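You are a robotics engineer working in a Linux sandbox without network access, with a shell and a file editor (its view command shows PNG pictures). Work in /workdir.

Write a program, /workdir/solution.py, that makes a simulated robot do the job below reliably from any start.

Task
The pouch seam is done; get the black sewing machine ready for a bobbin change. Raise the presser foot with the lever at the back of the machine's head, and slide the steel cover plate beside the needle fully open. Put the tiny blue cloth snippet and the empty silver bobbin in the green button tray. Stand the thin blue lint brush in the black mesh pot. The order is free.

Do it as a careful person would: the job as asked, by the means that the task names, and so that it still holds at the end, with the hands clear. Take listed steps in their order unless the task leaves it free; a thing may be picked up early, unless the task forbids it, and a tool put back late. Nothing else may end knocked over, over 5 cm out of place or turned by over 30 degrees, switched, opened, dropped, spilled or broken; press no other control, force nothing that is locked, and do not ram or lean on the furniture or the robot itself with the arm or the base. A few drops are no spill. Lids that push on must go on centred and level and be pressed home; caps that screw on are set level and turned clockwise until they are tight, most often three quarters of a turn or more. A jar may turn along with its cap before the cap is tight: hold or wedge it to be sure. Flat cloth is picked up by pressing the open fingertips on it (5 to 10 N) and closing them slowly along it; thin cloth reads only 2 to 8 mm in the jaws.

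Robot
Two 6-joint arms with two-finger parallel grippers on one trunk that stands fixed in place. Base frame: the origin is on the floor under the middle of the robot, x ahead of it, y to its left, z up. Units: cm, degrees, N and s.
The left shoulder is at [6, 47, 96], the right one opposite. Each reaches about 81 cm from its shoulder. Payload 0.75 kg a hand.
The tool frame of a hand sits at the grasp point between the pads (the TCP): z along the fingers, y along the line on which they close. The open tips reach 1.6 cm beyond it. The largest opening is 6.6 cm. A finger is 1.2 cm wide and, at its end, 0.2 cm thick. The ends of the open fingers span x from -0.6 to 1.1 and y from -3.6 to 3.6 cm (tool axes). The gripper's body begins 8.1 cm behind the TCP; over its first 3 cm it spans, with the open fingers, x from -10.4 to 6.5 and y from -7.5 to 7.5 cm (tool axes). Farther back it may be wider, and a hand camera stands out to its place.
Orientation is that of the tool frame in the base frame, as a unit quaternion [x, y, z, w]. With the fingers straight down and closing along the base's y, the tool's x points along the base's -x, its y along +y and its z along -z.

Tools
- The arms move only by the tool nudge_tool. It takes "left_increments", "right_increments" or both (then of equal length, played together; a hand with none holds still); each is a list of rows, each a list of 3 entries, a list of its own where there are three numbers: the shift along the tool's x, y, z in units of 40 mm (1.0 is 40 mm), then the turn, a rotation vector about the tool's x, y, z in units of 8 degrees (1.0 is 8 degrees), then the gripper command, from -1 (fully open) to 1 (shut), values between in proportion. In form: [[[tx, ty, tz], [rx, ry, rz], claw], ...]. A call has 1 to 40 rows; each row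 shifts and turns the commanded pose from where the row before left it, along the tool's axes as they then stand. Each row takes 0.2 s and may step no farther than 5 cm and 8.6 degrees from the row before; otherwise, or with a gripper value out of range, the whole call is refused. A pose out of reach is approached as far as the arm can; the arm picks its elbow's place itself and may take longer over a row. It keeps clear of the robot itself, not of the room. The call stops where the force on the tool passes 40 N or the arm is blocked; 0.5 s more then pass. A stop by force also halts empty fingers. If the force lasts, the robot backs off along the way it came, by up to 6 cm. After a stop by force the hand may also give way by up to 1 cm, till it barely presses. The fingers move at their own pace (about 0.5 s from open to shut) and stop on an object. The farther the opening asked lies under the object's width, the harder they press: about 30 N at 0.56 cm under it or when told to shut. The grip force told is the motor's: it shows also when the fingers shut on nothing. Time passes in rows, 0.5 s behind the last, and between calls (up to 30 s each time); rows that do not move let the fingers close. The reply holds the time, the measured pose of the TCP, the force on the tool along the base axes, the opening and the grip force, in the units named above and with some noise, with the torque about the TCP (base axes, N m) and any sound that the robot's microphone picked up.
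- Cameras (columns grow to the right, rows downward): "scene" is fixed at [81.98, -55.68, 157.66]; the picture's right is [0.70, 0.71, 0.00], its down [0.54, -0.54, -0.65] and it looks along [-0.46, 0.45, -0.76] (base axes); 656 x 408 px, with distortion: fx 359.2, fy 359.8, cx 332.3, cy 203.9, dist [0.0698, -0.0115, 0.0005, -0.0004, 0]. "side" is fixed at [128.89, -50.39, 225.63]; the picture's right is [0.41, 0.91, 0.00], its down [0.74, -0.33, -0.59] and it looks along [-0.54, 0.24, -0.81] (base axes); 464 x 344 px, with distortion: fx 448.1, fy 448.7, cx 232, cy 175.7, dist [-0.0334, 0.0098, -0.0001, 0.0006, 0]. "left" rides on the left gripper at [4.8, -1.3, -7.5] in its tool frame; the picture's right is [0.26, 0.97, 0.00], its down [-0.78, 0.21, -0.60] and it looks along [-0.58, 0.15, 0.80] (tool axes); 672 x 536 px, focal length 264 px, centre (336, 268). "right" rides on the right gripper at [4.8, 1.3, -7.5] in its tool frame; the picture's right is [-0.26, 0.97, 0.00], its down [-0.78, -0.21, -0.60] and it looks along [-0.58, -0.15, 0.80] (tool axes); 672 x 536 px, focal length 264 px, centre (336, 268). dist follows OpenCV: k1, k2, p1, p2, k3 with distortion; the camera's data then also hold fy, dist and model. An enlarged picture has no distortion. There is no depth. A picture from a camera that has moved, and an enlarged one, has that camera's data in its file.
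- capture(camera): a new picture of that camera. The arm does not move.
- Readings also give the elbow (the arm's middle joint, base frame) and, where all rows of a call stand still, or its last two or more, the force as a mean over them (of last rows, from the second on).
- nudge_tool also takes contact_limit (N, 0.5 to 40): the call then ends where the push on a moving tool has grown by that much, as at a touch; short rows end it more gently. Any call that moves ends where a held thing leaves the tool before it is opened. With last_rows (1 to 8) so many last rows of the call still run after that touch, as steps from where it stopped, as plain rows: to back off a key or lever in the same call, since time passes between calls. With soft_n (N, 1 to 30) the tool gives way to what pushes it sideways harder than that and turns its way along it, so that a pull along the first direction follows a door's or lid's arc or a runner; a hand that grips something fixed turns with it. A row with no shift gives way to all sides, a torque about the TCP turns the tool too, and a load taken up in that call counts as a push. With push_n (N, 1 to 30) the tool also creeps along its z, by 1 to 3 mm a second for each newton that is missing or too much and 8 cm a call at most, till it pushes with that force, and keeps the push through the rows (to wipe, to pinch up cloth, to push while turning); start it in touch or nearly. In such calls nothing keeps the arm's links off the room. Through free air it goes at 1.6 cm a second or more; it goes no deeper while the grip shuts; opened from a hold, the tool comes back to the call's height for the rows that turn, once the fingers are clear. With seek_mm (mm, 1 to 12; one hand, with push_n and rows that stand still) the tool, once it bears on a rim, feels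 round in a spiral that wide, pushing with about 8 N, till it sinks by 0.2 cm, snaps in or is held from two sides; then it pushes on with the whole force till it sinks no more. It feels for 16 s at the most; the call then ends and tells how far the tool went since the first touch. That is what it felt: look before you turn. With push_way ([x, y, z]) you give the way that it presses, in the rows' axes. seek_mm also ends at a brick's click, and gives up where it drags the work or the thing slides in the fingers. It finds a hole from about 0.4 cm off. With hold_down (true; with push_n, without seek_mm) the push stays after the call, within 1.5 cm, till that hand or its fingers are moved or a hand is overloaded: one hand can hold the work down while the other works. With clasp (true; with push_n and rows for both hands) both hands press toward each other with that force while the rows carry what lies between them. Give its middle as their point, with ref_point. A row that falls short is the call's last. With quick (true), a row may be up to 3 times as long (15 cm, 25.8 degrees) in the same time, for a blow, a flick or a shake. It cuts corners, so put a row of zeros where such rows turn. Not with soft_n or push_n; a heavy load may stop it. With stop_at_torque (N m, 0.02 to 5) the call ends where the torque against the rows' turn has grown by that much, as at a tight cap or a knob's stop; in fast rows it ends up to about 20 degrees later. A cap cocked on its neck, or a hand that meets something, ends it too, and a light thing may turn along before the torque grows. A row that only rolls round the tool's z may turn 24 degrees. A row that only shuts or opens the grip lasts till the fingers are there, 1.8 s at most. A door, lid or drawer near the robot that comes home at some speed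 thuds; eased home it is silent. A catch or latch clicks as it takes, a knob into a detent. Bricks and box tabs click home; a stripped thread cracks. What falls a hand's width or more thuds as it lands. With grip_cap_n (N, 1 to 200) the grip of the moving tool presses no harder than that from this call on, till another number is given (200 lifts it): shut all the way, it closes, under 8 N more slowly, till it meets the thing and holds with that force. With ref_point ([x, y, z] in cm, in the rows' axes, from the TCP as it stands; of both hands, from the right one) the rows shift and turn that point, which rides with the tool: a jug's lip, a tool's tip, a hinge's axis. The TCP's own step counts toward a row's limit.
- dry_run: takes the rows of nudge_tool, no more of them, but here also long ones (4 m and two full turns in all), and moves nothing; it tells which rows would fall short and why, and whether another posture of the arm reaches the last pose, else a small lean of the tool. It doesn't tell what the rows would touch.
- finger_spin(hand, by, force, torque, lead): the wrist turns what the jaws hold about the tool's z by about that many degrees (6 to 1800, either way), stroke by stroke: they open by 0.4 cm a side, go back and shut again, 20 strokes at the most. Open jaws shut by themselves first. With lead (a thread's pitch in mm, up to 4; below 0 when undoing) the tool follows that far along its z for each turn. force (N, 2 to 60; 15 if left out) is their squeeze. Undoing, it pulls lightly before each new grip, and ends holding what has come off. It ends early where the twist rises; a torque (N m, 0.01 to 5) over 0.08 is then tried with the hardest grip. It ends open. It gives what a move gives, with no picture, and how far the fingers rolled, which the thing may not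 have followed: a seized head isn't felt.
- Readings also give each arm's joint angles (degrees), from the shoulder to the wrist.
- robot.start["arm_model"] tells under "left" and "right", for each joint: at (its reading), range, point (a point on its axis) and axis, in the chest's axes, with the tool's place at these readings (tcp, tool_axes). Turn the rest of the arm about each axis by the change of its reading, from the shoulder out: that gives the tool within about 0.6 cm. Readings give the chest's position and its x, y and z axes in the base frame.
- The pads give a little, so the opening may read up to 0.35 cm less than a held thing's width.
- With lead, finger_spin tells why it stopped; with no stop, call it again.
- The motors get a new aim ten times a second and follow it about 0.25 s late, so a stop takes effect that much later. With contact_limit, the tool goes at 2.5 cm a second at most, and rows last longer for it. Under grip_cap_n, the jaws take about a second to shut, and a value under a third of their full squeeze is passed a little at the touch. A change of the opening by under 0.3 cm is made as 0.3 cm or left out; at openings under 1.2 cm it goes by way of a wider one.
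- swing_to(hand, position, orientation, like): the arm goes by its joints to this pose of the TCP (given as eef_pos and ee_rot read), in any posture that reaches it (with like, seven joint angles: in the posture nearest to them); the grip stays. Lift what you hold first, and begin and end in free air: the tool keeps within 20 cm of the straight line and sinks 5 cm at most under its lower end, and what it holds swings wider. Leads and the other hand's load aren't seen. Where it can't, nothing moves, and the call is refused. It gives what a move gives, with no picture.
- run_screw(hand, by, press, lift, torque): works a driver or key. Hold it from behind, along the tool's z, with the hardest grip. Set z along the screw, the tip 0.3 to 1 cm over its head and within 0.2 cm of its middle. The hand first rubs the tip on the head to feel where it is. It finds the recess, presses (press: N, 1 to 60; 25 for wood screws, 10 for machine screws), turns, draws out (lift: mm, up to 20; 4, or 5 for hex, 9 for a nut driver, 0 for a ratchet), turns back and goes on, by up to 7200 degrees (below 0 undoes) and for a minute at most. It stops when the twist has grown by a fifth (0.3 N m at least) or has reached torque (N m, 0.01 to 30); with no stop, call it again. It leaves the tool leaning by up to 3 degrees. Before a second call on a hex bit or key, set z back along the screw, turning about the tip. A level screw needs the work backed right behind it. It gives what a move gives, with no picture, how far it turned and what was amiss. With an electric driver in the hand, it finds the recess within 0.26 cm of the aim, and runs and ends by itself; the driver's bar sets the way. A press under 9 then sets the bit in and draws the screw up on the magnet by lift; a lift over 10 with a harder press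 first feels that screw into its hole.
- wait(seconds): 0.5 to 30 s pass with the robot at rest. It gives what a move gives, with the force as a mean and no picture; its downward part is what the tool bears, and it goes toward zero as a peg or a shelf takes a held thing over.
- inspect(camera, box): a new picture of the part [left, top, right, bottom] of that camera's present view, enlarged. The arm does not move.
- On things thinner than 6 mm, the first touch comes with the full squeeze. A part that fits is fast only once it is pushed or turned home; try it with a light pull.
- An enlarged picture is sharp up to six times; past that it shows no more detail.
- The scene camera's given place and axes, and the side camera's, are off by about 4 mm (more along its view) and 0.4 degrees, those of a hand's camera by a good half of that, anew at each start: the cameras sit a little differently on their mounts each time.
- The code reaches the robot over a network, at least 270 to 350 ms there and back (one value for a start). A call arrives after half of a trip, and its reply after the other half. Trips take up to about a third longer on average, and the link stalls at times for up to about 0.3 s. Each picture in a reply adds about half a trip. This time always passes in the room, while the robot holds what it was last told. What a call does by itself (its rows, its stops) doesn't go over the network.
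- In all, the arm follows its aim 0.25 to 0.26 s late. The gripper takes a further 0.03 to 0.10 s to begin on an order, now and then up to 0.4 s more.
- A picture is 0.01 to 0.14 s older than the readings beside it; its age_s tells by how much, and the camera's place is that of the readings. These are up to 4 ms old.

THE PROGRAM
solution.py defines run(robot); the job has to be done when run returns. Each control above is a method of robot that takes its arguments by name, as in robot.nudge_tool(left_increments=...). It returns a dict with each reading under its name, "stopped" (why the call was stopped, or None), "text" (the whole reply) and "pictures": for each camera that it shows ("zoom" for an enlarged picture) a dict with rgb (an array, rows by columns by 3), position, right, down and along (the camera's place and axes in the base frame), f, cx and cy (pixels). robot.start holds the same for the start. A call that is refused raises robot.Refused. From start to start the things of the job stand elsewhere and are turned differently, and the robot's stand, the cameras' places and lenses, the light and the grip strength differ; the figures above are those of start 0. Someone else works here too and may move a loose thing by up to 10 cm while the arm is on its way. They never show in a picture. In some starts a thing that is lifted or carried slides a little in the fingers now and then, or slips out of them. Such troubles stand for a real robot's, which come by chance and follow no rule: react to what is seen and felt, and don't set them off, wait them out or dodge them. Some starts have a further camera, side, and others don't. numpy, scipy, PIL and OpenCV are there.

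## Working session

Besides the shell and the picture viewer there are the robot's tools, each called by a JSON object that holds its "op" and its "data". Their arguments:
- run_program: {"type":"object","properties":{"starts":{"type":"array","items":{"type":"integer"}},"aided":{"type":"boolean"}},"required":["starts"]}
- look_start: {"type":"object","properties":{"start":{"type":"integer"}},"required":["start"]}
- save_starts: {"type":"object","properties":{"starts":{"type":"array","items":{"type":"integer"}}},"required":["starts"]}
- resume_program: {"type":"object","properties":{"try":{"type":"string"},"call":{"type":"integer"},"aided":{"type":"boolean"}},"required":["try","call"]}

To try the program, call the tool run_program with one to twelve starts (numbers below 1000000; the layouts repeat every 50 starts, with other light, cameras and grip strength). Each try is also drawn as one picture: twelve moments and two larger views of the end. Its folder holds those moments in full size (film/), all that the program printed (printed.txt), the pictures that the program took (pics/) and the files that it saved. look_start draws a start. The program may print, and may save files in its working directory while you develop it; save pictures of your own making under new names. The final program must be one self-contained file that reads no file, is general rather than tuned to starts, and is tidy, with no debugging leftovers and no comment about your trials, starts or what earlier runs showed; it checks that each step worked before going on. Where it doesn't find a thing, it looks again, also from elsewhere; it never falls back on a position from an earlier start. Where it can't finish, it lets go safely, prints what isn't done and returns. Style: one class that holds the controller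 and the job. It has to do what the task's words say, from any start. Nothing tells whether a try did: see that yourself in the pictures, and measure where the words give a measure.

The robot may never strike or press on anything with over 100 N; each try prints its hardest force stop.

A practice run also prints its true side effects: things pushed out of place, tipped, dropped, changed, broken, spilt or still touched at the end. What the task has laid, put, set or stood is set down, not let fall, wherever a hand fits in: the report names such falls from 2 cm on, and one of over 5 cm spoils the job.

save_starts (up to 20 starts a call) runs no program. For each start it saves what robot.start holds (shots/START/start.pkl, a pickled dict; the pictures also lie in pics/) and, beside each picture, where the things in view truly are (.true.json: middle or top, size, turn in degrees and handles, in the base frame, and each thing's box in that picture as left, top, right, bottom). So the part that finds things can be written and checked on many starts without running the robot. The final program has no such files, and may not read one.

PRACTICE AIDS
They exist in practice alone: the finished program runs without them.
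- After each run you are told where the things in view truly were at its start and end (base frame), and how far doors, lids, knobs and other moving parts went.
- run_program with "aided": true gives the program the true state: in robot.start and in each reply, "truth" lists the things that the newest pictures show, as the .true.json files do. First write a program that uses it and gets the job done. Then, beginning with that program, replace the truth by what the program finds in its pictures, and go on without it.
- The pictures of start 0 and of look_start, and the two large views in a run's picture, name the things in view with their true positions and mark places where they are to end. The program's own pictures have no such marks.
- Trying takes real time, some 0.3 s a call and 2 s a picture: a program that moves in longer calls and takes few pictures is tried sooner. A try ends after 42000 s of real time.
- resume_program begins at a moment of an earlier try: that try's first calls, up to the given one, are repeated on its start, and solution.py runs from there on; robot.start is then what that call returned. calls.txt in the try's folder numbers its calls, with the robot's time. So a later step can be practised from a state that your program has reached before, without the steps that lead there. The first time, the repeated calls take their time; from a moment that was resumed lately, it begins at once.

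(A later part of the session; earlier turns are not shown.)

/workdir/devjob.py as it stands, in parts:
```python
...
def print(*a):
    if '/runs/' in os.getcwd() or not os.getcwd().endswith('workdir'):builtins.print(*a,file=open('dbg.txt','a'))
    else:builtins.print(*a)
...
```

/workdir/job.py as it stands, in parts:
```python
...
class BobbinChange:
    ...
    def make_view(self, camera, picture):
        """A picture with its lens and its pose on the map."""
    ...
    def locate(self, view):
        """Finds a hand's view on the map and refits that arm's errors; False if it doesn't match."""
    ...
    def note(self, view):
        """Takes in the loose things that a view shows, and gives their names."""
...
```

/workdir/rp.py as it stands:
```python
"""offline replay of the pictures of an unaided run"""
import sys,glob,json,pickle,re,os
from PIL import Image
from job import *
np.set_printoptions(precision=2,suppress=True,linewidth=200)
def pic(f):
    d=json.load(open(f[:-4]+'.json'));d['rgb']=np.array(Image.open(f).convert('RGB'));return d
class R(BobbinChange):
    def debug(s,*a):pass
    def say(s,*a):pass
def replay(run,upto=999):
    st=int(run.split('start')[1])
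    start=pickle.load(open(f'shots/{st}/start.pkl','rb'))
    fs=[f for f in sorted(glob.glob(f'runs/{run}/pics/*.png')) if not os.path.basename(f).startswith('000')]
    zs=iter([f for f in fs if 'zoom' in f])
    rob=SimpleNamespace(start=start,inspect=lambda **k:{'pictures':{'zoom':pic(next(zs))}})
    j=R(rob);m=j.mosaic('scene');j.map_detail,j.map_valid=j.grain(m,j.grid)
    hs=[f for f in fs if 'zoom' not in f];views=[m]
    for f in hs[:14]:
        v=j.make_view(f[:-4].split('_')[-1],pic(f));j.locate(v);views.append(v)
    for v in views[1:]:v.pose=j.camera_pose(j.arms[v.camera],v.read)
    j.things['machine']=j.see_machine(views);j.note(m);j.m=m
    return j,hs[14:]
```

```bash
cd /workdir && sed -n 1125,1420p solution.py
```

```text
            return True
        for known, thing in self.things.items():
            shift = np.linalg.norm(thing.place - before.get(known, thing.place))
            if shift > 2.5 and self.inside(thing.place, name, 18):
                return True
        return False if name in seen else None

    # --------------------------------------------------------- the machine

    def at_machine(self, place, axes, point):
        """The tool pose that puts a point of the hand at a place of the machine."""
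        return self.frame(self.things["machine"]) @ self.pose(place, axes) @ self.pose(-point)

    def lever_pose(self, angle):
        paddle = LEVER_PIVOT + self.turn("y", angle) @ (LEVER_PADDLE - LEVER_PIVOT)
        return self.at_machine(paddle, self.pointing(0, 55), PAD)

    def lever_angle(self):
        """The lever's angle, if its paddle is between the left pads."""
        pads = self.carry(np.linalg.inv(self.frame(self.things["machine"])) @ self.where(self.left), PAD)
        now, down = pads - LEVER_PIVOT, LEVER_PADDLE - LEVER_PIVOT
        return self.heading([-now[2], -now[0]]) - self.heading([-down[2], -down[0]])

    def pinch_lever(self, angle):
        """Closes the left fingers where the paddle is at this angle; True if it is there."""
        arm, grip = self.left, self.lever_pose(angle)
        self.settle(arm, grip @ self.pose([0, 0, -4]), within=0.3)
        self.settle(arm, grip)
        return 0.8 < self.jaws(arm, 0) < 1.5

    def leave_lever(self):
        self.ease_off(self.left)
        self.jaws(self.left, 3.0)
        self.glide(self.left, self.where(self.left) @ self.pose([0, 0, -4.5]))

    def swing_lever(self):
        """Draws the pinched paddle along its arc until it meets its stop."""
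        for _ in range(18):
            angle = self.lever_angle()
            step = 12 if angle < LEVER_SWING - 22 else 5
            self.glide(self.left, self.lever_pose(angle + step / 2), self.lever_pose(angle + step), step=0.5)
            stalled = angle > LEVER_SWING - 8 and self.lever_angle() < angle + 2
            pressed = self.lever_angle() > LEVER_SWING - 3 and np.linalg.norm(self.reading["left_force"]) > 30
            if stalled or pressed or self.width(self.left) < 0.4:
                break

    def raise_foot(self):
        arm = self.left
        self.take_turn(arm)
        arm.opening = 3.0
        if not self.travel(arm, self.lever_pose(40) @ self.pose([0, 0, -7])):
            return False
        for angle in (0, 0, 25, 50):
            if self.pinch_lever(angle):
                self.swing_lever()
                self.leave_lever()
                if self.pinch_lever(LEVER_SWING):
                    self.leave_lever()
                    return True
            self.leave_lever()
        return False

    def plate_travel(self):
        """How far the cover plate stands open; None if no hand can see it."""
        target = self.carry(self.frame(self.things["machine"]), [0, -2.5, BED_TOP])
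        for heading in (40, 90, 0):
            choices = [self.outlook(arm, target, heading) for arm in self.arms.values()]
            choice = min(filter(None, choices), key=lambda choice: choice.cost, default=None)
            view = choice and self.view_from(choice.arm, choice.pose)
            travel = view and self.see_plate(view)
            if travel is not None:
                return travel
        return None

    def plate_touch(self, arm, along, like=None):
        """The best pose with a shut fingertip on the plate's track, turned little against another."""
        options = []
        for angles in itertools.product(range(-10, 111, 10), range(10, 46, 5), range(-180, 180, 15)):
            axes = self.pointing(*angles)
            cost = angles[1] / 90 if like is None else 2 * np.sum((axes - like[:3, :3]) ** 2)
            if cost < 2:
                corner = TIP - [TIP_HALF * np.sign(axes[2, 0]), 0, 0]
                options.append(self.option(cost, self.at_machine([0.6, along, BED_TOP], axes, corner)))
        return self.best(arm, options, self.hand_points(arm, 0), self.solids(), 0.5, 2.5)

    def plate_stroke(self, travel):
        """With which arm and between which poses to draw the plate out, or part of the way where room is short."""
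        start, rest = min(-1.6, 1.6 - travel), PLATE_TRAVEL - travel + 1.0
        strokes = []
        for arm in self.arms.values():
            first = self.plate_touch(arm, start)
            for length, cost in ((rest, 0), (min(rest, 3.4), 2)):
                last = first and self.plate_touch(arm, start - length, first.pose)
                if last is not None:
                    cost += first.cost + last.cost
                    strokes.append(self.option(cost, first.pose, last.pose, arm=arm, length=length))
        return min(strokes, key=lambda stroke: stroke.cost, default=None)

    def press_down(self, arm, force):
        return {"push_n": force, "push_way": (-self.read_pose(arm)[2, :3]).tolist()}

    def lift_off(self, arm):
        """Raises pressed fingertips on a slant, or the unbending arm would drag the plate toward its shoulder."""
        here = self.where(arm)
        outward = self.turn("z", self.bearing(arm, here[:3, 3]))[:, 0]
        self.glide(arm, self.shifted(here, 1.8 * outward + [0, -0.7, 5.0]), step=0.5)

    def draw_plate(self, stroke, force):
        """Presses the shut fingertips on the plate and draws them along its track."""
        arm, (first, last) = stroke.arm, stroke.poses
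        self.take_turn(arm)
        arm.opening = 0
        if not self.travel(arm, self.shifted(self.between(first, last, 2.5 / stroke.length), [0, 0, 3.5])):
            return
        if self.settle(arm, self.shifted(first, [0, 0, 1.0]), within=0.2):
            self.settle(arm, self.shifted(first, [0, 0, 0.1]), within=0.15, tries=2)
            self.jaws(arm, *[0] * 6, **self.press_down(arm, force))
            for share in (0.3, 0.6, 0.9, 1, 1, 1):
                goal = self.between(first, last, share)
                goal[2, 3] = self.where(arm)[2, 3]
                if self.distance(arm, goal) > 0.3 and not self.glide(arm, goal, step=0.3, **self.press_down(arm, force)):
                    break
            self.lift_off(arm)
        self.settle(arm, self.shifted(self.where(arm), [0, 0, 3]), within=0.6)

    def open_plate(self):
        """Draws the plate out until it is seen at the end of its track, or comes no farther just short of it."""
        force = 12
        for _ in range(5):
            before = self.plate_travel() if self.plate_open is None else self.plate_open
            stroke = None if before is None else self.plate_stroke(before)
            if stroke is None:
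                break
            self.plate_open = None
            self.draw_plate(stroke, force)
            self.plate_open = travel = self.plate_travel()
            if travel is None:
                break
            if travel > PLATE_TRAVEL - 0.12 or min(before, travel) > NEARLY_OPEN:
                return True
            if travel < min(before + stroke.length - 1, NEARLY_OPEN - 0.2):
                force = min(force + 6, 28)
        return False

    def plate_pushed_back(self, view):
        """Whether a view, and then a hand's from close by, show the plate less open than it was left."""
        least = min(self.plate_open, PLATE_TRAVEL) - 0.15
        for measure in (partial(self.see_plate, view), self.plate_travel):
            travel = measure()
            if travel is None or travel > least:
                return False
        self.plate_open = travel
        return True

    # ------------------------------------------------- taking and carrying

    def grip_pose(self, place, axes, level, opening=0.0, point=PINCH):
        """The tool pose with a point of the jaws over a place and its lowest fingertip at a level."""
        pose = self.pose([*place, 0], axes) @ self.pose(-point)
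        lowest = TIP - np.sign(axes[2]) * [TIP_HALF, opening / 2, 0]
        return self.shifted(pose, [0, 0, level - self.carry(pose, lowest)[2]])

    def best_grip(self, name, options, least=-0.1):
        """The best of these grips that keeps out of the tray; those like one that has missed count as worse."""
        for option in options:
            option.cost += sum(np.all(np.less(self.gap(option.pose, pose), (2, 12))) for pose in self.missed)
        solids = [(*shape, False) for *shape, _ in self.solids(but=[name])]
        return self.best(self.right, options, self.hand_points(self.right, OPENING[name]), solids, least, 1.5)

    def holds(self, name):
        low, high = HELD_WIDTH[name]
        return low < self.width(self.right) < high

    def has_lost(self):
        """Whether what was held is surely gone; thin cloth may still hang in jaws that read as shut."""
        return self.held.name != "snippet" and not self.holds(self.held.name)

    def lower_to(self, pose):
        """Brings the right hand straight down to a pose; False if something is in the way."""
        return (self.settle(self.right, self.shifted(pose, [0, 0, 1.5]), within=0.15)
                and self.settle(self.right, pose, within=0.15, tries=3))

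    @staticmethod
    def cloth_point(axes):
        """The point of the fingertips to set on cloth: their middle, or nearer their low corners if they lean."""
        return TIP - [np.clip(2 * axes[2, 0], -0.5, 0.5), 0, 0]

    def cloth_miss(self):
        """The level shift that would bring the pressed fingertips onto the cloth that shows between them."""
        view, pose = self.shoot("right"), self.where(self.right)
        point = self.carry(pose, self.cloth_point(pose))
        point[2] = self.carry(pose, TIP)[2] - TIP_HALF * abs(pose[2, 0]) + 0.1
        across, steps = np.cross(pose[:3, 1], [0, 0, 1]), np.linspace(-1.2, 1.2, 49)
        pixels = self.project(view, [[point + step * across + along * pose[:3, 1] for step in steps]
                                     for along in np.linspace(-0.7, 0.7, 8)])
        blue = cv2.remap(self.blueness(view.rgb).astype(np.float32), pixels.astype(np.float32), None, cv2.INTER_LINEAR)
        return across * (blue * steps).sum() / max(blue.sum(), 20)

    def pinch_cloth(self):
        """Presses the fingertips on the snippet, anew if they came down on its edge, and draws them together."""
        arm = self.right
        for tries_left in (2, 1, 0):
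            self.jaws(arm, *[arm.opening] * 5, **self.press_down(arm, 5))
            miss = self.cloth_miss()
            if np.linalg.norm(miss) < max(0.22, 0.55 - abs(self.where(arm)[2, 0])) or not tries_left:
                break
            pose = self.shifted(self.where(arm), miss - [0, 0, 0.05])
            self.settle(arm, self.shifted(self.where(arm), [0, 0, 4]), within=0.8)
            self.lower_to(pose)
        self.jaws(arm, *np.linspace(arm.opening, 0, 8), 0, 0, 0, grip_cap_n=CLOTH_SQUEEZE, **self.press_down(arm, 5))

    def pick(self, name, grip, points):
        """Takes a thing and lifts it; False if it has been moved meanwhile or doesn't come along."""
        arm, place = self.right, self.things[name].place
        arm.opening = OPENING[name]
        for height in (POT_HEIGHT + 2, 4):
            arrived = self.travel(arm, self.shifted(grip.pose, [0, 0, height]))
            if self.has_moved(name):
                return False
        pose = self.shifted(grip.pose, [*(self.things[name].place - place), 0])
        self.missed.append(pose)
        if not (arrived and self.lower_to(pose)):
            self.ease_off(arm)
            self.settle(arm, self.shifted(self.where(arm), [0, 0, 6]), within=0.8)
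            self.note(self.overview())
            return False
        if name == "bobbin":
            self.jaws(arm, *BOBBIN_CLOSING)
        if name == "snippet":
            self.pinch_cloth()
        else:
            self.jaws(arm, 0)
        if self.holds(name):
            self.held = SimpleNamespace(name=name, points=points, origin=pose)
            self.settle(arm, self.shifted(pose, [0, 0, 3]), within=0.8, step=0.6)
        if self.held is None or self.has_lost():
            self.release(name)
            return False
        self.missed.clear()
        del self.things[name]
        return True

    def release(self, name, backward=False):
        """Opens the fingers and draws them away, upward or along their own line."""
        arm, self.held = self.right, None
        self.ease_off(arm)
        if name == "snippet":
            self.jaws(arm, 0, 0, 0, grip_cap_n=CLOTH_SQUEEZE / 2)
            self.jaws(arm, *np.repeat([0.55, 0.9, 1.3], 3))
        self.jaws(arm, OPENING[name] - 0.4, grip_cap_n=FULL_SQUEEZE)
        here = self.where(arm)
        self.settle(arm, here @ self.pose([0, 0, -RETREAT]) if backward else self.shifted(here, [0, 0, 4]), within=0.8)

    def put_back(self):
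        """Sets what is held down where it was taken."""
        arm, held = self.right, self.held
        if not self.has_lost():
            self.travel(arm, self.shifted(held.origin, [0, 0, 3]))
            self.settle(arm, self.shifted(held.origin, [0, 0, 0.2]), within=0.2)
        self.release(held.name)

    def deliver(self, vessel, plan, height):
        """Lowers what is held into a vessel, by the spot that a plan gives; None if that fails."""
        arm, checked, descents = self.right, False, 0
        for _ in range(7):
            spot = plan()
            if spot is None or descents == 2:
                break
            above = self.shifted(spot.pose, [0, 0, height])
            arrived = self.travel(arm, above)
            if self.has_lost():
                break
            if self.held.name == "brush" and self.brush_has_slid():
                continue
            moved = self.has_moved(vessel)
            if moved is None and not checked:
                checked = self.find(vessel) is not None
                if not checked:
                    break
            elif arrived and not moved:
                descents += 1
                self.settle(arm, spot.pose, within=0.25, step=1.0, tries=3)
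                if self.distance(arm, spot.pose) < 1.6 and not self.has_moved(vessel):
                    return spot
                self.settle(arm, above, within=0.6)
        self.put_back()
        return None

    # ------------------------------------------------------------ the tray

    def tray_spot(self, name, up=None):
        """How to hold the hand to set a thing down in the tray, if it may be with this way in the hand up."""
        arm, tray = self.right, self.things["tray"]
        options = []
        for cell in np.ndindex(5, 5):
            offset = self.turn("z", tray.yaw)[:2, :2] @ (np.array(cell) - 2) * 1.1
```

```bash
cd /workdir && sed -n 1420,1710p solution.py
```

```text
            offset = self.turn("z", tray.yaw)[:2, :2] @ (np.array(cell) - 2) * 1.1
            place = tray.place + offset
            colours = np.concatenate([self.ring(tray.view, place, radius, BUTTON_TOP) for radius in (0.5, 1.0)])
            cost = colours.std(axis=0).mean() if name == "bobbin" else 0
            cost += np.sum(offset ** 2) / 12
            cost += 3 * sum(np.linalg.norm(offset - other) < 2.2 for other in self.tray_spots)
            for swerve, lean, drop in itertools.product((0, -20, 20), range(0, 61, 10), (0.4, 1.0, 1.5)):
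                axes = self.pointing(self.bearing(arm, place) + swerve, lean)
                tipping = 0 if up is None else 7 * np.linalg.norm(axes[2] - up)
                options.append(self.option(cost + lean / 45 + 2 * drop + tipping,
                                           self.grip_pose(place, axes, BUTTON_TOP + drop), offset=offset))
        return self.best(arm, options, self.hand_points(arm, 3.0), self.solids(but=[name]), 0.2, 1.5)

    def tray_stroke(self, name):
        """How to draw the tray from inside clear of a thing; None if there is no need or no room for it."""
        arm, tray, points = self.right, self.things["tray"], self.hand_points(self.right, 0)
        reach = 1.2 if name == "snippet" else 0
        thing = self.carry(self.frame(self.things[name], TOP), [[-reach, 0, 0], [0, 0, 0], [reach, 0, 0]])
        walls = [(self.frame(tray), *SHAPES["tray"][0][1:])]
        if self.clearance(np.eye(4), thing, walls) > FINGER_ROOM:
            return None
        machine, options = self.frame(self.things["machine"]), []
        others = self.solids(but=["tray"]) + [(machine, (3.1, PLATE_TRAVEL + 3.2), 0, BED_TOP, False)]
        for turn, length in itertools.product(range(0, 360, 90), (1.0, 1.5, 2.0)):
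            moving = self.frame(tray, TOP) @ self.pose([0, 0, 0], self.turn("z", turn))
            way, front = moving[:3, 0], [[TRAY_SIDE / 2 + length, aside, 0] for aside in np.linspace(-4.7, 4.7, 20)]
            on_leaf = self.carry(np.linalg.inv(machine) @ moving, [length, 0, 0])[:2] - LEAF_MIDDLE
            if (self.clearance(self.pose(-length * way), thing, walls) < FINGER_ROOM + 0.2
                    or self.clearance(moving, np.array(front), others) < 0.3 or (np.abs(on_leaf) > LEAF_HALF - 3).any()
                    or np.linalg.norm(self.tray_shift + length * way) > TRAY_LEEWAY):
                continue
            for swerve, lean in itertools.product((0, -20, 20), range(0, 41, 10)):
                axes = self.pointing(self.bearing(arm, tray.place) + swerve, lean)
                pose = self.grip_pose(tray.place, axes, BUTTON_TOP + 0.7)
                places = self.carry(np.linalg.inv(moving) @ pose, points)
                free = TRAY_SIDE / 2 - 0.3 - places[places[:, 2] < TRAY_HEIGHT, 0].max()
                options.append(self.option(abs(length - 1.5) + lean / 45, pose, self.shifted(pose, (free + length) * way),
                                           shift=length * way))
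        return self.best(arm, options, points, self.solids(but=["tray"]), 0.5)

    def draw_tray(self, stroke):
        """Sets the shut fingers into the tray and draws it along by its wall."""
        arm, (first, last) = self.right, stroke.poses
        arm.opening = 0
        if not self.travel(arm, self.shifted(first, [0, 0, 4])) or self.has_moved("tray"):
            return
        self.tray_shift += stroke.shift
        if self.settle(arm, first, within=0.25):
            self.settle(arm, last, within=0.25, step=0.4, tries=2)
            self.settle(arm, self.shifted(self.where(arm), -stroke.shift), within=0.5)
        self.settle(arm, self.shifted(self.where(arm), [0, 0, 4]), within=0.8)

    def snippet_grip(self):
        """The grip on the snippet, closing along it if there is room."""
        snippet, options = self.things["snippet"], []
        for turn, lean in itertools.product(range(0, 360, 10), range(-30, 61, 5)):
            axes = self.pointing(snippet.yaw + turn, lean)
            pose = self.grip_pose(snippet.place, axes, TOP + 0.05, point=self.cloth_point(axes))
            askew = abs(math.cos(math.radians(turn)))
            options.append(self.option(abs(lean) / 45 + max(0, abs(lean) - 25) / 8 + 6 * askew, pose))
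        return self.best_grip("snippet", options)

    def bobbin_grip(self):
        """The grip on the bobbin, lower and deeper if banked, and if it may be at the lean that the tray will need."""
        spot, options = self.tray_spot("bobbin"), []
        for heading, bank, lean in itertools.product(range(0, 360, 15), BOBBIN_BANKS, range(-30, 56, 5)):
            axes = self.turn("z", heading) @ self.turn("x", bank) @ self.pointing(0, lean)
            tipping = 0 if spot is None else 5 * np.linalg.norm(axes[2] - spot.pose[2, :3])
            level, point = (TOP + 0.05, PAD) if bank else (TOP + 0.2, PINCH)
            pose = self.grip_pose(self.things["bobbin"].place, axes, level, OPENING["bobbin"] - 0.6, point)
            options.append(self.option(abs(lean) / 90 + abs(bank) / 8 + tipping, pose))
        return self.best_grip("bobbin", options)

    def stow(self, name):
        """Puts the snippet or the bobbin in the tray."""
        points = TIP + np.array(list(itertools.product((-1, 1), (-1, 1), (-0.5, 0.6))))
        for _ in range(8):
            tray = self.find("tray")
            if tray is None:
                return False
            if self.in_tray(name):
                del self.tray_before[name]
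                return True
            if self.find(name) is None:
                if name == "bobbin" and name in self.tray_before and self.has_gained(tray, self.tray_before[name]):
                    return True
                return any("tray" in self.note(self.look_at("tray", aside)) and self.in_tray(name)
                           for aside in (50, -50))
            stroke = self.tray_stroke(name)
            if stroke is not None:
                self.draw_tray(stroke)
                continue
            grip = self.bobbin_grip() if name == "bobbin" else self.snippet_grip()
            if grip is None:
                if self.longest_span == STRETCHED_SPAN:
                    return False
                self.longest_span = STRETCHED_SPAN
                continue
            picked = self.pick(name, grip, points)
            self.tray_before[name] = tray
            if picked:
                up = grip.pose[2, :3] if name == "bobbin" else None
                spot = self.deliver("tray", partial(self.tray_spot, name, up), 4)
                if spot is not None:
                    self.release(name)
                    self.tray_spots.append(spot.offset)
        return False

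    # ------------------------------------------------------------ the brush

    def lying(self, brush):
        return self.frame(brush, TOP + BRUSH_HEIGHT / 2)

    def brush_grip(self, along, lean, roll, skew=0, bank=0):
        """A grip across the brush, with the brush's pose in the hand once the jaws have squared it."""
        spot = self.lying(self.things["brush"]) @ self.pose([along, 0, 0], self.turn("z", skew))
        axes = spot[:3, :3] @ self.turn("x", bank) @ self.pointing(180, lean, roll)
        pose = self.grip_pose(spot[:2, 3], axes, TOP + (0.05 if bank else 0.12), OPENING["brush"] - 0.6)
        return self.option(abs(lean) / 45 + abs(skew) / 15 + abs(bank) / 10, pose,
                           hold=np.linalg.inv(pose) @ spot @ self.pose([-along, 0, 0]), layout=None)

    def brush_points(self, frame):
        return self.carry(frame, [[along, 0, 0] for along in np.linspace(-BRUSH_LENGTH / 2, BRUSH_LENGTH / 2, 16)])

    def slid(self, hold, angle, along=0.0, across=0.0):
        """The brush's pose in the hand once it has turned and slid between the pads."""
        return self.pose(PINCH, self.turn("y", angle)) @ self.pose(-PINCH) @ hold @ self.pose([along, 0, across])

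    def brush_sweep(self, hold):
        """Points of the brush in the hand, wherever its weight may swing it."""
        return np.concatenate([self.brush_points(self.slid(hold, angle)) for angle in range(-50, 51, 25)])

    def brush_has_slid(self):
        """Whether the handle's end has left its place in the hand; if so, notes how the brush sits now."""
        held, pose = self.held, self.where(self.right)
        views = self.shoot("right"), self.look_closely("scene", pose[:3, 3], BRUSH_LENGTH)
        moves = np.array(list(itertools.product(range(-90, 91, 3), np.arange(-2.5, 2.6, 0.5), (-0.4, 0, 0.4))))
        holds = np.array([self.slid(held.hold, *move) for move in moves])
        scores = sum(self.handle_fit(view, pose @ holds) for view in views) - 0.4 * np.abs(moves[:, 1])
        ends = [self.brush_points(hold)[0] for hold in (held.hold, holds[scores.argmax()])]
        slid = scores.max() > 1.5 and np.linalg.norm(ends[1] - ends[0]) > 1.3
        if slid:
            held.hold = holds[scores.argmax()]
        held.points = self.brush_points(held.hold)
        return slid

    def pot_spot(self, hold):
        """How to hold the hand to stand the brush on the pot's floor, bristles up, best with the pot left in sight."""
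        arm, pot = self.right, self.things["pot"]
        options, sight = [], np.linspace([*pot.place, TOP + POT_HEIGHT / 2], self.plain_view("scene").pose[:3, 3], 60)
        for swerve, tilt in itertools.product(range(-105, 106, 15), (-10, 0, 10, 20)):
            standing = self.turn("z", self.bearing(arm, pot.place) + swerve) @ self.turn("y", -90 - tilt)
            brush = self.pose([*pot.place, POT_FLOOR + 4.6], standing) @ self.pose([BRUSH_LENGTH / 2 - 4.5, 0, 0])
            pose = brush @ np.linalg.inv(hold)
            above = self.shifted(pose, [0, 0, POT_HEIGHT + 2])
            hiding = max(0, 11 - np.linalg.norm(sight - self.carry(above, [0, 0, -12]), axis=1).min())
            options.append(self.option(abs(tilt) / 20 + hiding / 4, pose, above, pose @ self.pose([0, 0, -RETREAT])))
        return self.best(arm, options, self.hand_points(arm, OPENING["brush"]), self.solids(but=["brush"]), 0.8)

    def standing_holds(self):
        """The ways to hold the brush near its bristles that let it be stood in the pot, each with its cost."""
        holds = []
        for along, lean, roll in itertools.product((4.6, 3.0), range(-10, 51, 10), (0, 180)):
            grip = self.brush_grip(along, lean, roll)
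            spot = self.pot_spot(grip.hold)
            if spot is not None:
                holds.append((grip.hold, grip.cost + spot.cost + (4.6 - along) / 3))
        return holds

    def standing_grip(self, brush, holds):
        """The best grip that takes a brush lying thus in one of these holds."""
        options = [self.option(cost, self.lying(brush) @ np.linalg.inv(hold), hold=hold, layout=None)
                   for hold, cost in holds]
        return self.best_grip("brush", options, 0.3)

    def free_layouts(self):
        """Free places on the leaf to lay the brush with its bristles toward the arm, the handiest first."""
        machine, layouts = self.frame(self.things["machine"]), []
        walls = [(frame, half, rounding, math.inf, False) for frame, half, rounding, *_ in self.solids(but=["brush"])]
        for x, y, swerve in itertools.product(range(-12, 13, 3), range(-15, 16, 3), range(-90, 91, 30)):
            place = self.carry(machine, [*(LEAF_MIDDLE + [x, y]), 0])[:2]
            layout = SimpleNamespace(place=place, yaw=self.bearing(self.right, place) + 180 + swerve)
            points = self.brush_points(self.frame(layout, TOP))
            room = min(self.clearance(np.eye(4), points, walls),
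                       (LEAF_HALF - np.abs(self.carry(np.linalg.inv(machine), points)[:, :2] - LEAF_MIDDLE)).min())
            layout.cost = np.linalg.norm(place - self.things["brush"].place) / 12 + abs(swerve) / 90 + max(0, 4 - room)
            if room > 2:
                layouts.append(layout)
        return sorted(layouts, key=lambda layout: layout.cost)

    def turning_grip(self, holds):
        """A grip to lay the brush down again, turned so that it can be taken in one of these holds."""
        grips, others = [], self.solids(but=["brush"])
        for along, *angles in itertools.product((0, -2.5, 2.5, -5, 5), range(-40, 41, 10), (0, 180), (0, -25, 25),
                                                (0, -15, 15)):
            grip = self.best_grip("brush", [self.brush_grip(along, *angles)])
            if grip is not None and self.clearance(np.eye(4), self.brush_points(grip.pose @ grip.hold), others) > 0.7:
                grip.cost += abs(along) / 4
                grips.append(grip)
        grips, turns = sorted(grips, key=lambda grip: grip.cost)[:60], []
        for layout in self.free_layouts():
            then = self.standing_grip(layout, holds)
            lay = then and self.best_grip("brush", [
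                self.option(grip.cost, self.lying(layout) @ np.linalg.inv(grip.hold), grip=grip)
                for grip in grips], 0.5)
            if lay is not None:
                turns.append(self.option(lay.cost + then.cost + layout.cost, lay.grip.pose, lay.pose,
                                         hold=lay.grip.hold, layout=layout))
            if len(turns) == 20:
                break
        return min(turns, key=lambda turn: turn.cost, default=None)

    def brush_stands(self):
        """Whether a hand's view and the scene camera's show the brush in the pot."""
        pot = self.find("pot")
        if pot is None or "brush" in self.things:
            return False
        self.park(self.right)
        return self.in_pot([pot.view, self.look_closely("scene", np.array([*pot.place, TOP + 6]), 12)])

    def stand_brush(self):
        for _ in range(7):
            if self.pot_filled and self.brush_stands():
                return True
            if self.find("pot") is None or self.find("brush") is None:
                return False
            self.pot_filled = False
            holds = self.standing_holds()
            grip = self.standing_grip(self.things["brush"], holds) or self.turning_grip(holds)
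            if grip is None:
                return False
            if not self.pick("brush", grip, self.brush_points(grip.hold)):
                continue
            if grip.layout is not None:
                self.held.origin = grip.poses[1]
                self.put_back()
                self.things["brush"] = grip.layout
                continue
            self.held.hold, self.held.points = grip.hold, self.brush_sweep(grip.hold)
            if self.deliver("pot", lambda: self.pot_spot(self.held.hold), POT_HEIGHT + 2) is not None:
                self.release("brush", backward=True)
            self.pot_filled = True
        return False

    # ------------------------------------------------------------- the job

    def lapses(self, done):
        """Which of these steps don't hold after all: a thing lies on the table, or the plate has gone back."""
        names = [name for name in done if name in OPENING]
        for name in names:
            self.things.pop(name, None)
        view = self.overview()
        seen = self.note(view)
        lapsed = [name for name in names if name in seen & self.things.keys() and name in self.note(self.look_at(name))]
        if "plate" in done and self.plate_pushed_back(view):
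            lapsed.append("plate")
        return lapsed

    def attempt(self, action, *arguments):
        """What an action gives; None if the robot refuses one of its calls."""
        try:
            return action(*arguments)
        except self.robot.Refused as refusal:
            print("Refused:", refusal)
            return None

    def work(self):
        steps = {"foot": self.raise_foot, "plate": self.open_plate, "snippet": partial(self.stow, "snippet"),
                 "bobbin": partial(self.stow, "bobbin"), "brush": self.stand_brush}
        undone = list(steps)
        surveyed = any(self.attempt(self.survey, shift) for shift in ([0, 0, 0], [2, -3, 3], [-2, 2, 1]))
        for span in (EASY_SPAN, STRETCHED_SPAN, STRETCHED_SPAN):
            if not (surveyed and undone):
                break
            for name in list(undone):
                self.longest_span = span
                if self.attempt(steps[name]):
                    undone.remove(name)
                if self.held is not None:
                    self.attempt(self.put_back)
            undone += self.attempt(self.lapses, [name for name in steps if name not in undone]) or []
        for arm in self.arms.values():
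            self.attempt(self.park, arm)
        print("Not done: " + "; ".join(STEPS[name] for name in undone) if undone else "All done.")


def run(robot):
    BobbinChange(robot).work()
```

{"op": "save_starts", "data": {"starts": [627,645]}}

```text
shots/627: start.pkl, pics/000_scene.true.json, pics/000_right.true.json, pics/000_left.true.json, pics/000_side.true.json
shots/645: start.pkl, pics/000_scene.true.json, pics/000_right.true.json, pics/000_left.true.json, pics/000_side.true.json
```

```bash
cd /workdir && ls runs/064_start645/pics | grep png | tr '\n' ' '; echo; ls runs/064_start627/pics | grep png | tr '\n' ' '; ls t5*.py; cat t52.py 2>/dev/null | head -40
```

```text
000_left.png 000_right.png 000_scene.png 000_side.png 004_zoom.png 005_zoom.png 007_zoom.png 008_zoom.png 009_zoom.png 010_zoom.png 011_zoom.png 012_zoom.png 013_zoom.png 017_left.png 020_left.png 023_left.png 026_left.png 028_left.png 031_left.png 034_left.png 039_right.png 042_right.png 045_right.png 048_right.png 051_right.png 054_right.png 057_right.png 116_left.png 124_right.png 126_right.png 130_zoom.png 131_right.png 133_zoom.png 134_right.png 141_right.png 149_zoom.png 150_right.png 154_zoom.png 155_right.png 163_right.png 165_right.png 168_right.png 172_zoom.png 173_right.png 175_right.png 177_right.png 180_zoom.png 181_right.png 183_right.png 185_right.png 187_zoom.png 188_right.png 191_right.png 193_right.png 195_zoom.png 196_right.png 198_right.png 201_right.png 203_zoom.png 204_right.png 206_zoom.png 207_right.png 222_zoom.png 223_right.png 225_zoom.png 226_right.png 232_right.png 234_right.png 237_right.png 240_zoom.png 241_right.png 243_zoom.png 244_right.png 257_right.png 258_zoom.png 259_zoom.png 260_right.png 262_zoom.png 263_right.png 272_right.png 275_zoom.png 276_zoom.png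 277_zoom.png 278_zoom.png 279_zoom.png 280_zoom.png 281_zoom.png 282_zoom.png 283_zoom.png 284_zoom.png 
000_left.png 000_right.png 000_scene.png 000_side.png 004_zoom.png 005_zoom.png 007_zoom.png 008_zoom.png 009_zoom.png 010_zoom.png 014_left.png 017_left.png 020_left.png 023_left.png 025_left.png 028_left.png 031_left.png 036_right.png 039_right.png 042_right.png 045_right.png 048_right.png 051_right.png 054_right.png 108_left.png 116_right.png 120_right.png 122_zoom.png 123_right.png 125_zoom.png 126_right.png 130_right.png 132_right.png 134_zoom.png 135_right.png 138_zoom.png 139_right.png 145_right.png 153_zoom.png 154_right.png 156_zoom.png 157_right.png 165_right.png 167_right.png 170_right.png 173_zoom.png 174_zoom.png 175_zoom.png 176_zoom.png 177_zoom.png 178_zoom.png 183_right.png 184_zoom.png 185_right.png 186_zoom.png 187_right.png 193_zoom.png 194_zoom.png 195_zoom.png 196_zoom.png 197_zoom.png 198_zoom.png 201_right.png 204_right.png 207_zoom.png 208_zoom.png 209_zoom.png 210_zoom.png 211_zoom.png 212_zoom.png 217_right.png 218_zoom.png 219_right.png 220_zoom.png 221_right.png 227_zoom.png 228_zoom.png 229_zoom.png 230_zoom.png 231_zoom.png 232_zoom.png 236_right.png 238_right.png 242_zoom.png 243_zoom.png 244_zoom.png 245_zoom.png 246_zoom.png 247_zoom.png 251_right.png 255_zoom.png 256_right.png 259_zoom.png 260_right.png 270_zoom.png 271_right.png 273_zoom.png 274_right.png 280_right.png 282_right.png 284_right.png 288_zoom.png 289_right.png 291_zoom.png 292_right.png 302_right.png 303_zoom.png 304_zoom.png 305_right.png 308_zoom.png 309_right.png 315_right.png 318_zoom.png 319_zoom.png 320_zoom.png 321_zoom.png 322_zoom.png 323_zoom.png 324_zoom.png t5.py
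t50.py
t51.py
t52.py
t53.py
t54.py
t55.py
t56.py
t57.py
t58.py
from rp import *
from PIL import ImageDraw
items=[('038_start33',145),('048_start407',141),('048_start411',149),('046_start348',151),('037_start27',179),('038_start35',204),('043_start47',208),('048_start417',205)]
W=Image.new('RGB',(1344,4*300))
for i,(run,n) in enumerate(items):
    j,hs=replay(run)
    v=j.make_view('right',pic(f'runs/{run}/pics/{n}_right.png'))
    grid=j.make_grid(WORK_AREA[0],[WORK_AREA[1,0],j.things['machine'].place[1]+9],0.1)
    s=j.see_snippet(v,grid);u=j.project(v,[*s.place,TOP])
    t=j.see_tray(v,grid)
    print(run,n,s,'tray known',j.things['tray'].place,'now',t and (t.place,t.score),j.ring(v,s.place,0.2,TOP+.2).mean(0))
    im=Image.fromarray(v.rgb);d=ImageDraw.Draw(im);d.ellipse([*(u-18),*(u+18)],outline='magenta')
    y=int(np.clip(u[1]-150,0,236));W.paste(im.crop((0,y,672,y+300)),(672*(i%2),300*(i//2)))
W.save('v/a.png')
```

```bash
cd /workdir && cat > t60.py <<'E'
from rp import *
run=sys.argv[1];lo,hi=int(sys.argv[2]),int(sys.argv[3])
j,hs=replay(run)
def show():return {k:(np.round(t.place,1).tolist(),round(float(getattr(t,'score',0)),2)) for k,t in j.things.items() if k!='machine'}
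print(show())
for f in sorted(glob.glob(f'runs/{run}/pics/*.png')):
    n=int(os.path.basename(f)[:3])
    if n<60 or n>hi: continue
    kind=f[:-4].split('_')[-1]
    if kind=='left':continue
    p=pic(f)
    v=j.make_view('scene' if kind=='zoom' else kind,p)
    if n<lo:
        if kind=='right': j.locate(v)
        continue
    if kind=='right' and not os.path.exists(f.replace('%03d_right'%n,'%03d_zoom'%(n-1))): j.locate(v)
    seen=j.note(v)
    print(n,kind,sorted(seen),show())
E
python t60.py 064_start645 163 207
```

```text
{'tray': ([49.6, -5.7], 0.55), 'pot': ([53.9, -26.1], 0.58), 'brush': ([30.9, 1.5], 0.88), 'snippet': ([37.7, 2.6], 0.0), 'wound bobbin': ([26.9, -19.5], 0.64), 'bobbin': ([59.6, -9.0], 0.89)}
163 right ['bobbin', 'tray'] {'tray': ([49.6, -5.8], 0.68), 'pot': ([53.9, -26.1], 0.58), 'brush': ([30.9, 1.5], 0.88), 'snippet': ([37.7, 2.6], 0.0), 'wound bobbin': ([26.9, -19.5], 0.64), 'bobbin': ([59.5, -9.0], 0.78)}
165 right ['bobbin', 'tray'] {'tray': ([49.6, -5.8], 0.68), 'pot': ([53.9, -26.1], 0.58), 'brush': ([30.9, 1.5], 0.88), 'snippet': ([37.7, 2.6], 0.0), 'wound bobbin': ([26.9, -19.5], 0.64), 'bobbin': ([59.5, -9.0], 0.76)}
168 right ['bobbin', 'tray'] {'tray': ([49.6, -5.8], 0.68), 'pot': ([53.9, -26.1], 0.58), 'brush': ([30.9, 1.5], 0.88), 'snippet': ([37.7, 2.6], 0.0), 'wound bobbin': ([26.9, -19.5], 0.64), 'bobbin': ([59.5, -9.0], 0.81)}
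172 zoom ['pot', 'wound bobbin'] {'tray': ([49.6, -5.8], 0.68), 'pot': ([53.9, -26.1], 0.58), 'brush': ([30.9, 1.5], 0.88), 'snippet': ([37.7, 2.6], 0.0), 'wound bobbin': ([26.9, -19.5], 0.64), 'bobbin': ([59.5, -9.0], 0.81)}
173 right ['tray'] {'tray': ([49.0, -3.3], 0.28), 'pot': ([53.9, -26.1], 0.58), 'brush': ([30.9, 1.5], 0.88), 'snippet': ([37.7, 2.6], 0.0), 'wound bobbin': ([26.9, -19.5], 0.64), 'bobbin': ([59.5, -9.0], 0.81)}
175 right ['bobbin', 'tray'] {'tray': ([49.7, -5.7], 0.64), 'pot': ([53.9, -26.1], 0.58), 'brush': ([30.9, 1.5], 0.88), 'snippet': ([37.7, 2.6], 0.0), 'wound bobbin': ([26.9, -19.5], 0.64), 'bobbin': ([59.6, -9.0], 0.75)}
177 right ['bobbin', 'tray'] {'tray': ([49.7, -5.7], 0.64), 'pot': ([53.9, -26.1], 0.58), 'brush': ([30.9, 1.5], 0.88), 'snippet': ([37.7, 2.6], 0.0), 'wound bobbin': ([26.9, -19.5], 0.64), 'bobbin': ([59.6, -9.0], 0.82)}
180 zoom ['bobbin', 'pot', 'wound bobbin'] {'tray': ([49.7, -5.7], 0.64), 'pot': ([53.9, -26.1], 0.58), 'brush': ([30.9, 1.5], 0.88), 'snippet': ([37.7, 2.6], 0.0), 'wound bobbin': ([26.9, -19.5], 0.64), 'bobbin': ([59.6, -9.0], 0.82)}
181 right ['bobbin', 'tray'] {'tray': ([49.0, -3.2], 0.28), 'pot': ([53.9, -26.1], 0.58), 'brush': ([30.9, 1.5], 0.88), 'snippet': ([37.7, 2.6], 0.0), 'wound bobbin': ([26.9, -19.5], 0.64), 'bobbin': ([59.6, -9.0], 0.62)}
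183 right ['bobbin', 'tray'] {'tray': ([49.6, -5.8], 0.64), 'pot': ([53.9, -26.1], 0.58), 'brush': ([30.9, 1.5], 0.88), 'snippet': ([37.7, 2.6], 0.0), 'wound bobbin': ([26.9, -19.5], 0.64), 'bobbin': ([59.6, -9.0], 0.77)}
185 right ['bobbin', 'tray'] {'tray': ([49.6, -5.8], 0.64), 'pot': ([53.9, -26.1], 0.58), 'brush': ([30.9, 1.5], 0.88), 'snippet': ([37.7, 2.6], 0.0), 'wound bobbin': ([26.9, -19.5], 0.64), 'bobbin': ([59.6, -9.0], 0.82)}
187 zoom ['pot', 'wound bobbin'] {'tray': ([49.6, -5.8], 0.64), 'pot': ([53.9, -26.1], 0.58), 'brush': ([30.9, 1.5], 0.88), 'snippet': ([37.7, 2.6], 0.0), 'wound bobbin': ([26.9, -19.5], 0.64), 'bobbin': ([59.6, -9.0], 0.82)}
188 right ['tray'] {'tray': ([49.0, -3.3], 0.27), 'pot': ([53.9, -26.1], 0.58), 'brush': ([30.9, 1.5], 0.88), 'snippet': ([37.7, 2.6], 0.0), 'wound bobbin': ([26.9, -19.5], 0.64), 'bobbin': ([59.6, -9.0], 0.82)}
191 right ['bobbin', 'tray'] {'tray': ([49.7, -5.7], 0.64), 'pot': ([53.9, -26.1], 0.58), 'brush': ([30.9, 1.5], 0.88), 'snippet': ([37.7, 2.6], 0.0), 'wound bobbin': ([26.9, -19.5], 0.64), 'bobbin': ([59.6, -9.0], 0.77)}
193 right ['bobbin', 'tray'] {'tray': ([49.7, -5.7], 0.64), 'pot': ([53.9, -26.1], 0.58), 'brush': ([30.9, 1.5], 0.88), 'snippet': ([37.7, 2.6], 0.0), 'wound bobbin': ([26.9, -19.5], 0.64), 'bobbin': ([59.6, -9.0], 0.82)}
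195 zoom ['pot', 'wound bobbin'] {'tray': ([49.7, -5.7], 0.64), 'pot': ([53.9, -26.1], 0.58), 'brush': ([30.9, 1.5], 0.88), 'snippet': ([37.7, 2.6], 0.0), 'wound bobbin': ([26.9, -19.5], 0.64), 'bobbin': ([59.6, -9.0], 0.82)}
196 right ['bobbin', 'tray'] {'tray': ([48.9, -3.2], 0.28), 'pot': ([53.9, -26.1], 0.58), 'brush': ([30.9, 1.5], 0.88), 'snippet': ([37.7, 2.6], 0.0), 'wound bobbin': ([26.9, -19.5], 0.64), 'bobbin': ([59.5, -9.0], 0.62)}
198 right ['bobbin', 'tray'] {'tray': ([49.6, -5.7], 0.64), 'pot': ([53.9, -26.1], 0.58), 'brush': ([30.9, 1.5], 0.88), 'snippet': ([37.7, 2.6], 0.0), 'wound bobbin': ([26.9, -19.5], 0.64), 'bobbin': ([59.6, -9.0], 0.76)}
201 right ['bobbin', 'tray'] {'tray': ([49.6, -5.7], 0.64), 'pot': ([53.9, -26.1], 0.58), 'brush': ([30.9, 1.5], 0.88), 'snippet': ([37.7, 2.6], 0.0), 'wound bobbin': ([26.9, -19.5], 0.64), 'bobbin': ([59.5, -9.0], 0.81)}
203 zoom ['bobbin', 'pot'] {'tray': ([49.6, -5.7], 0.64), 'pot': ([53.9, -26.1], 0.58), 'brush': ([30.9, 1.5], 0.88), 'snippet': ([37.7, 2.6], 0.0), 'wound bobbin': ([26.9, -19.5], 0.64), 'bobbin': ([59.5, -9.0], 0.81)}
204 right [] {'tray': ([49.6, -5.7], 0.64), 'pot': ([53.9, -26.1], 0.58), 'brush': ([30.9, 1.5], 0.88), 'snippet': ([37.7, 2.6], 0.0), 'wound bobbin': ([26.9, -19.5], 0.64), 'bobbin': ([59.5, -9.0], 0.81)}
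206 zoom ['pot', 'tray'] {'tray': ([49.6, -5.7], 0.64), 'pot': ([53.9, -26.1], 0.58), 'brush': ([30.9, 1.5], 0.88), 'snippet': ([37.7, 2.6], 0.0), 'wound bobbin': ([26.9, -19.5], 0.64), 'bobbin': ([59.5, -9.0], 0.81)}
207 right ['bobbin', 'tray'] {'tray': ([49.6, -5.7], 0.64), 'pot': ([53.9, -26.1], 0.58), 'brush': ([30.9, 1.5], 0.88), 'snippet': ([37.7, 2.6], 0.0), 'wound bobbin': ([26.9, -19.5], 0.64), 'bobbin': ([59.5, -9.0], 0.85)}
```

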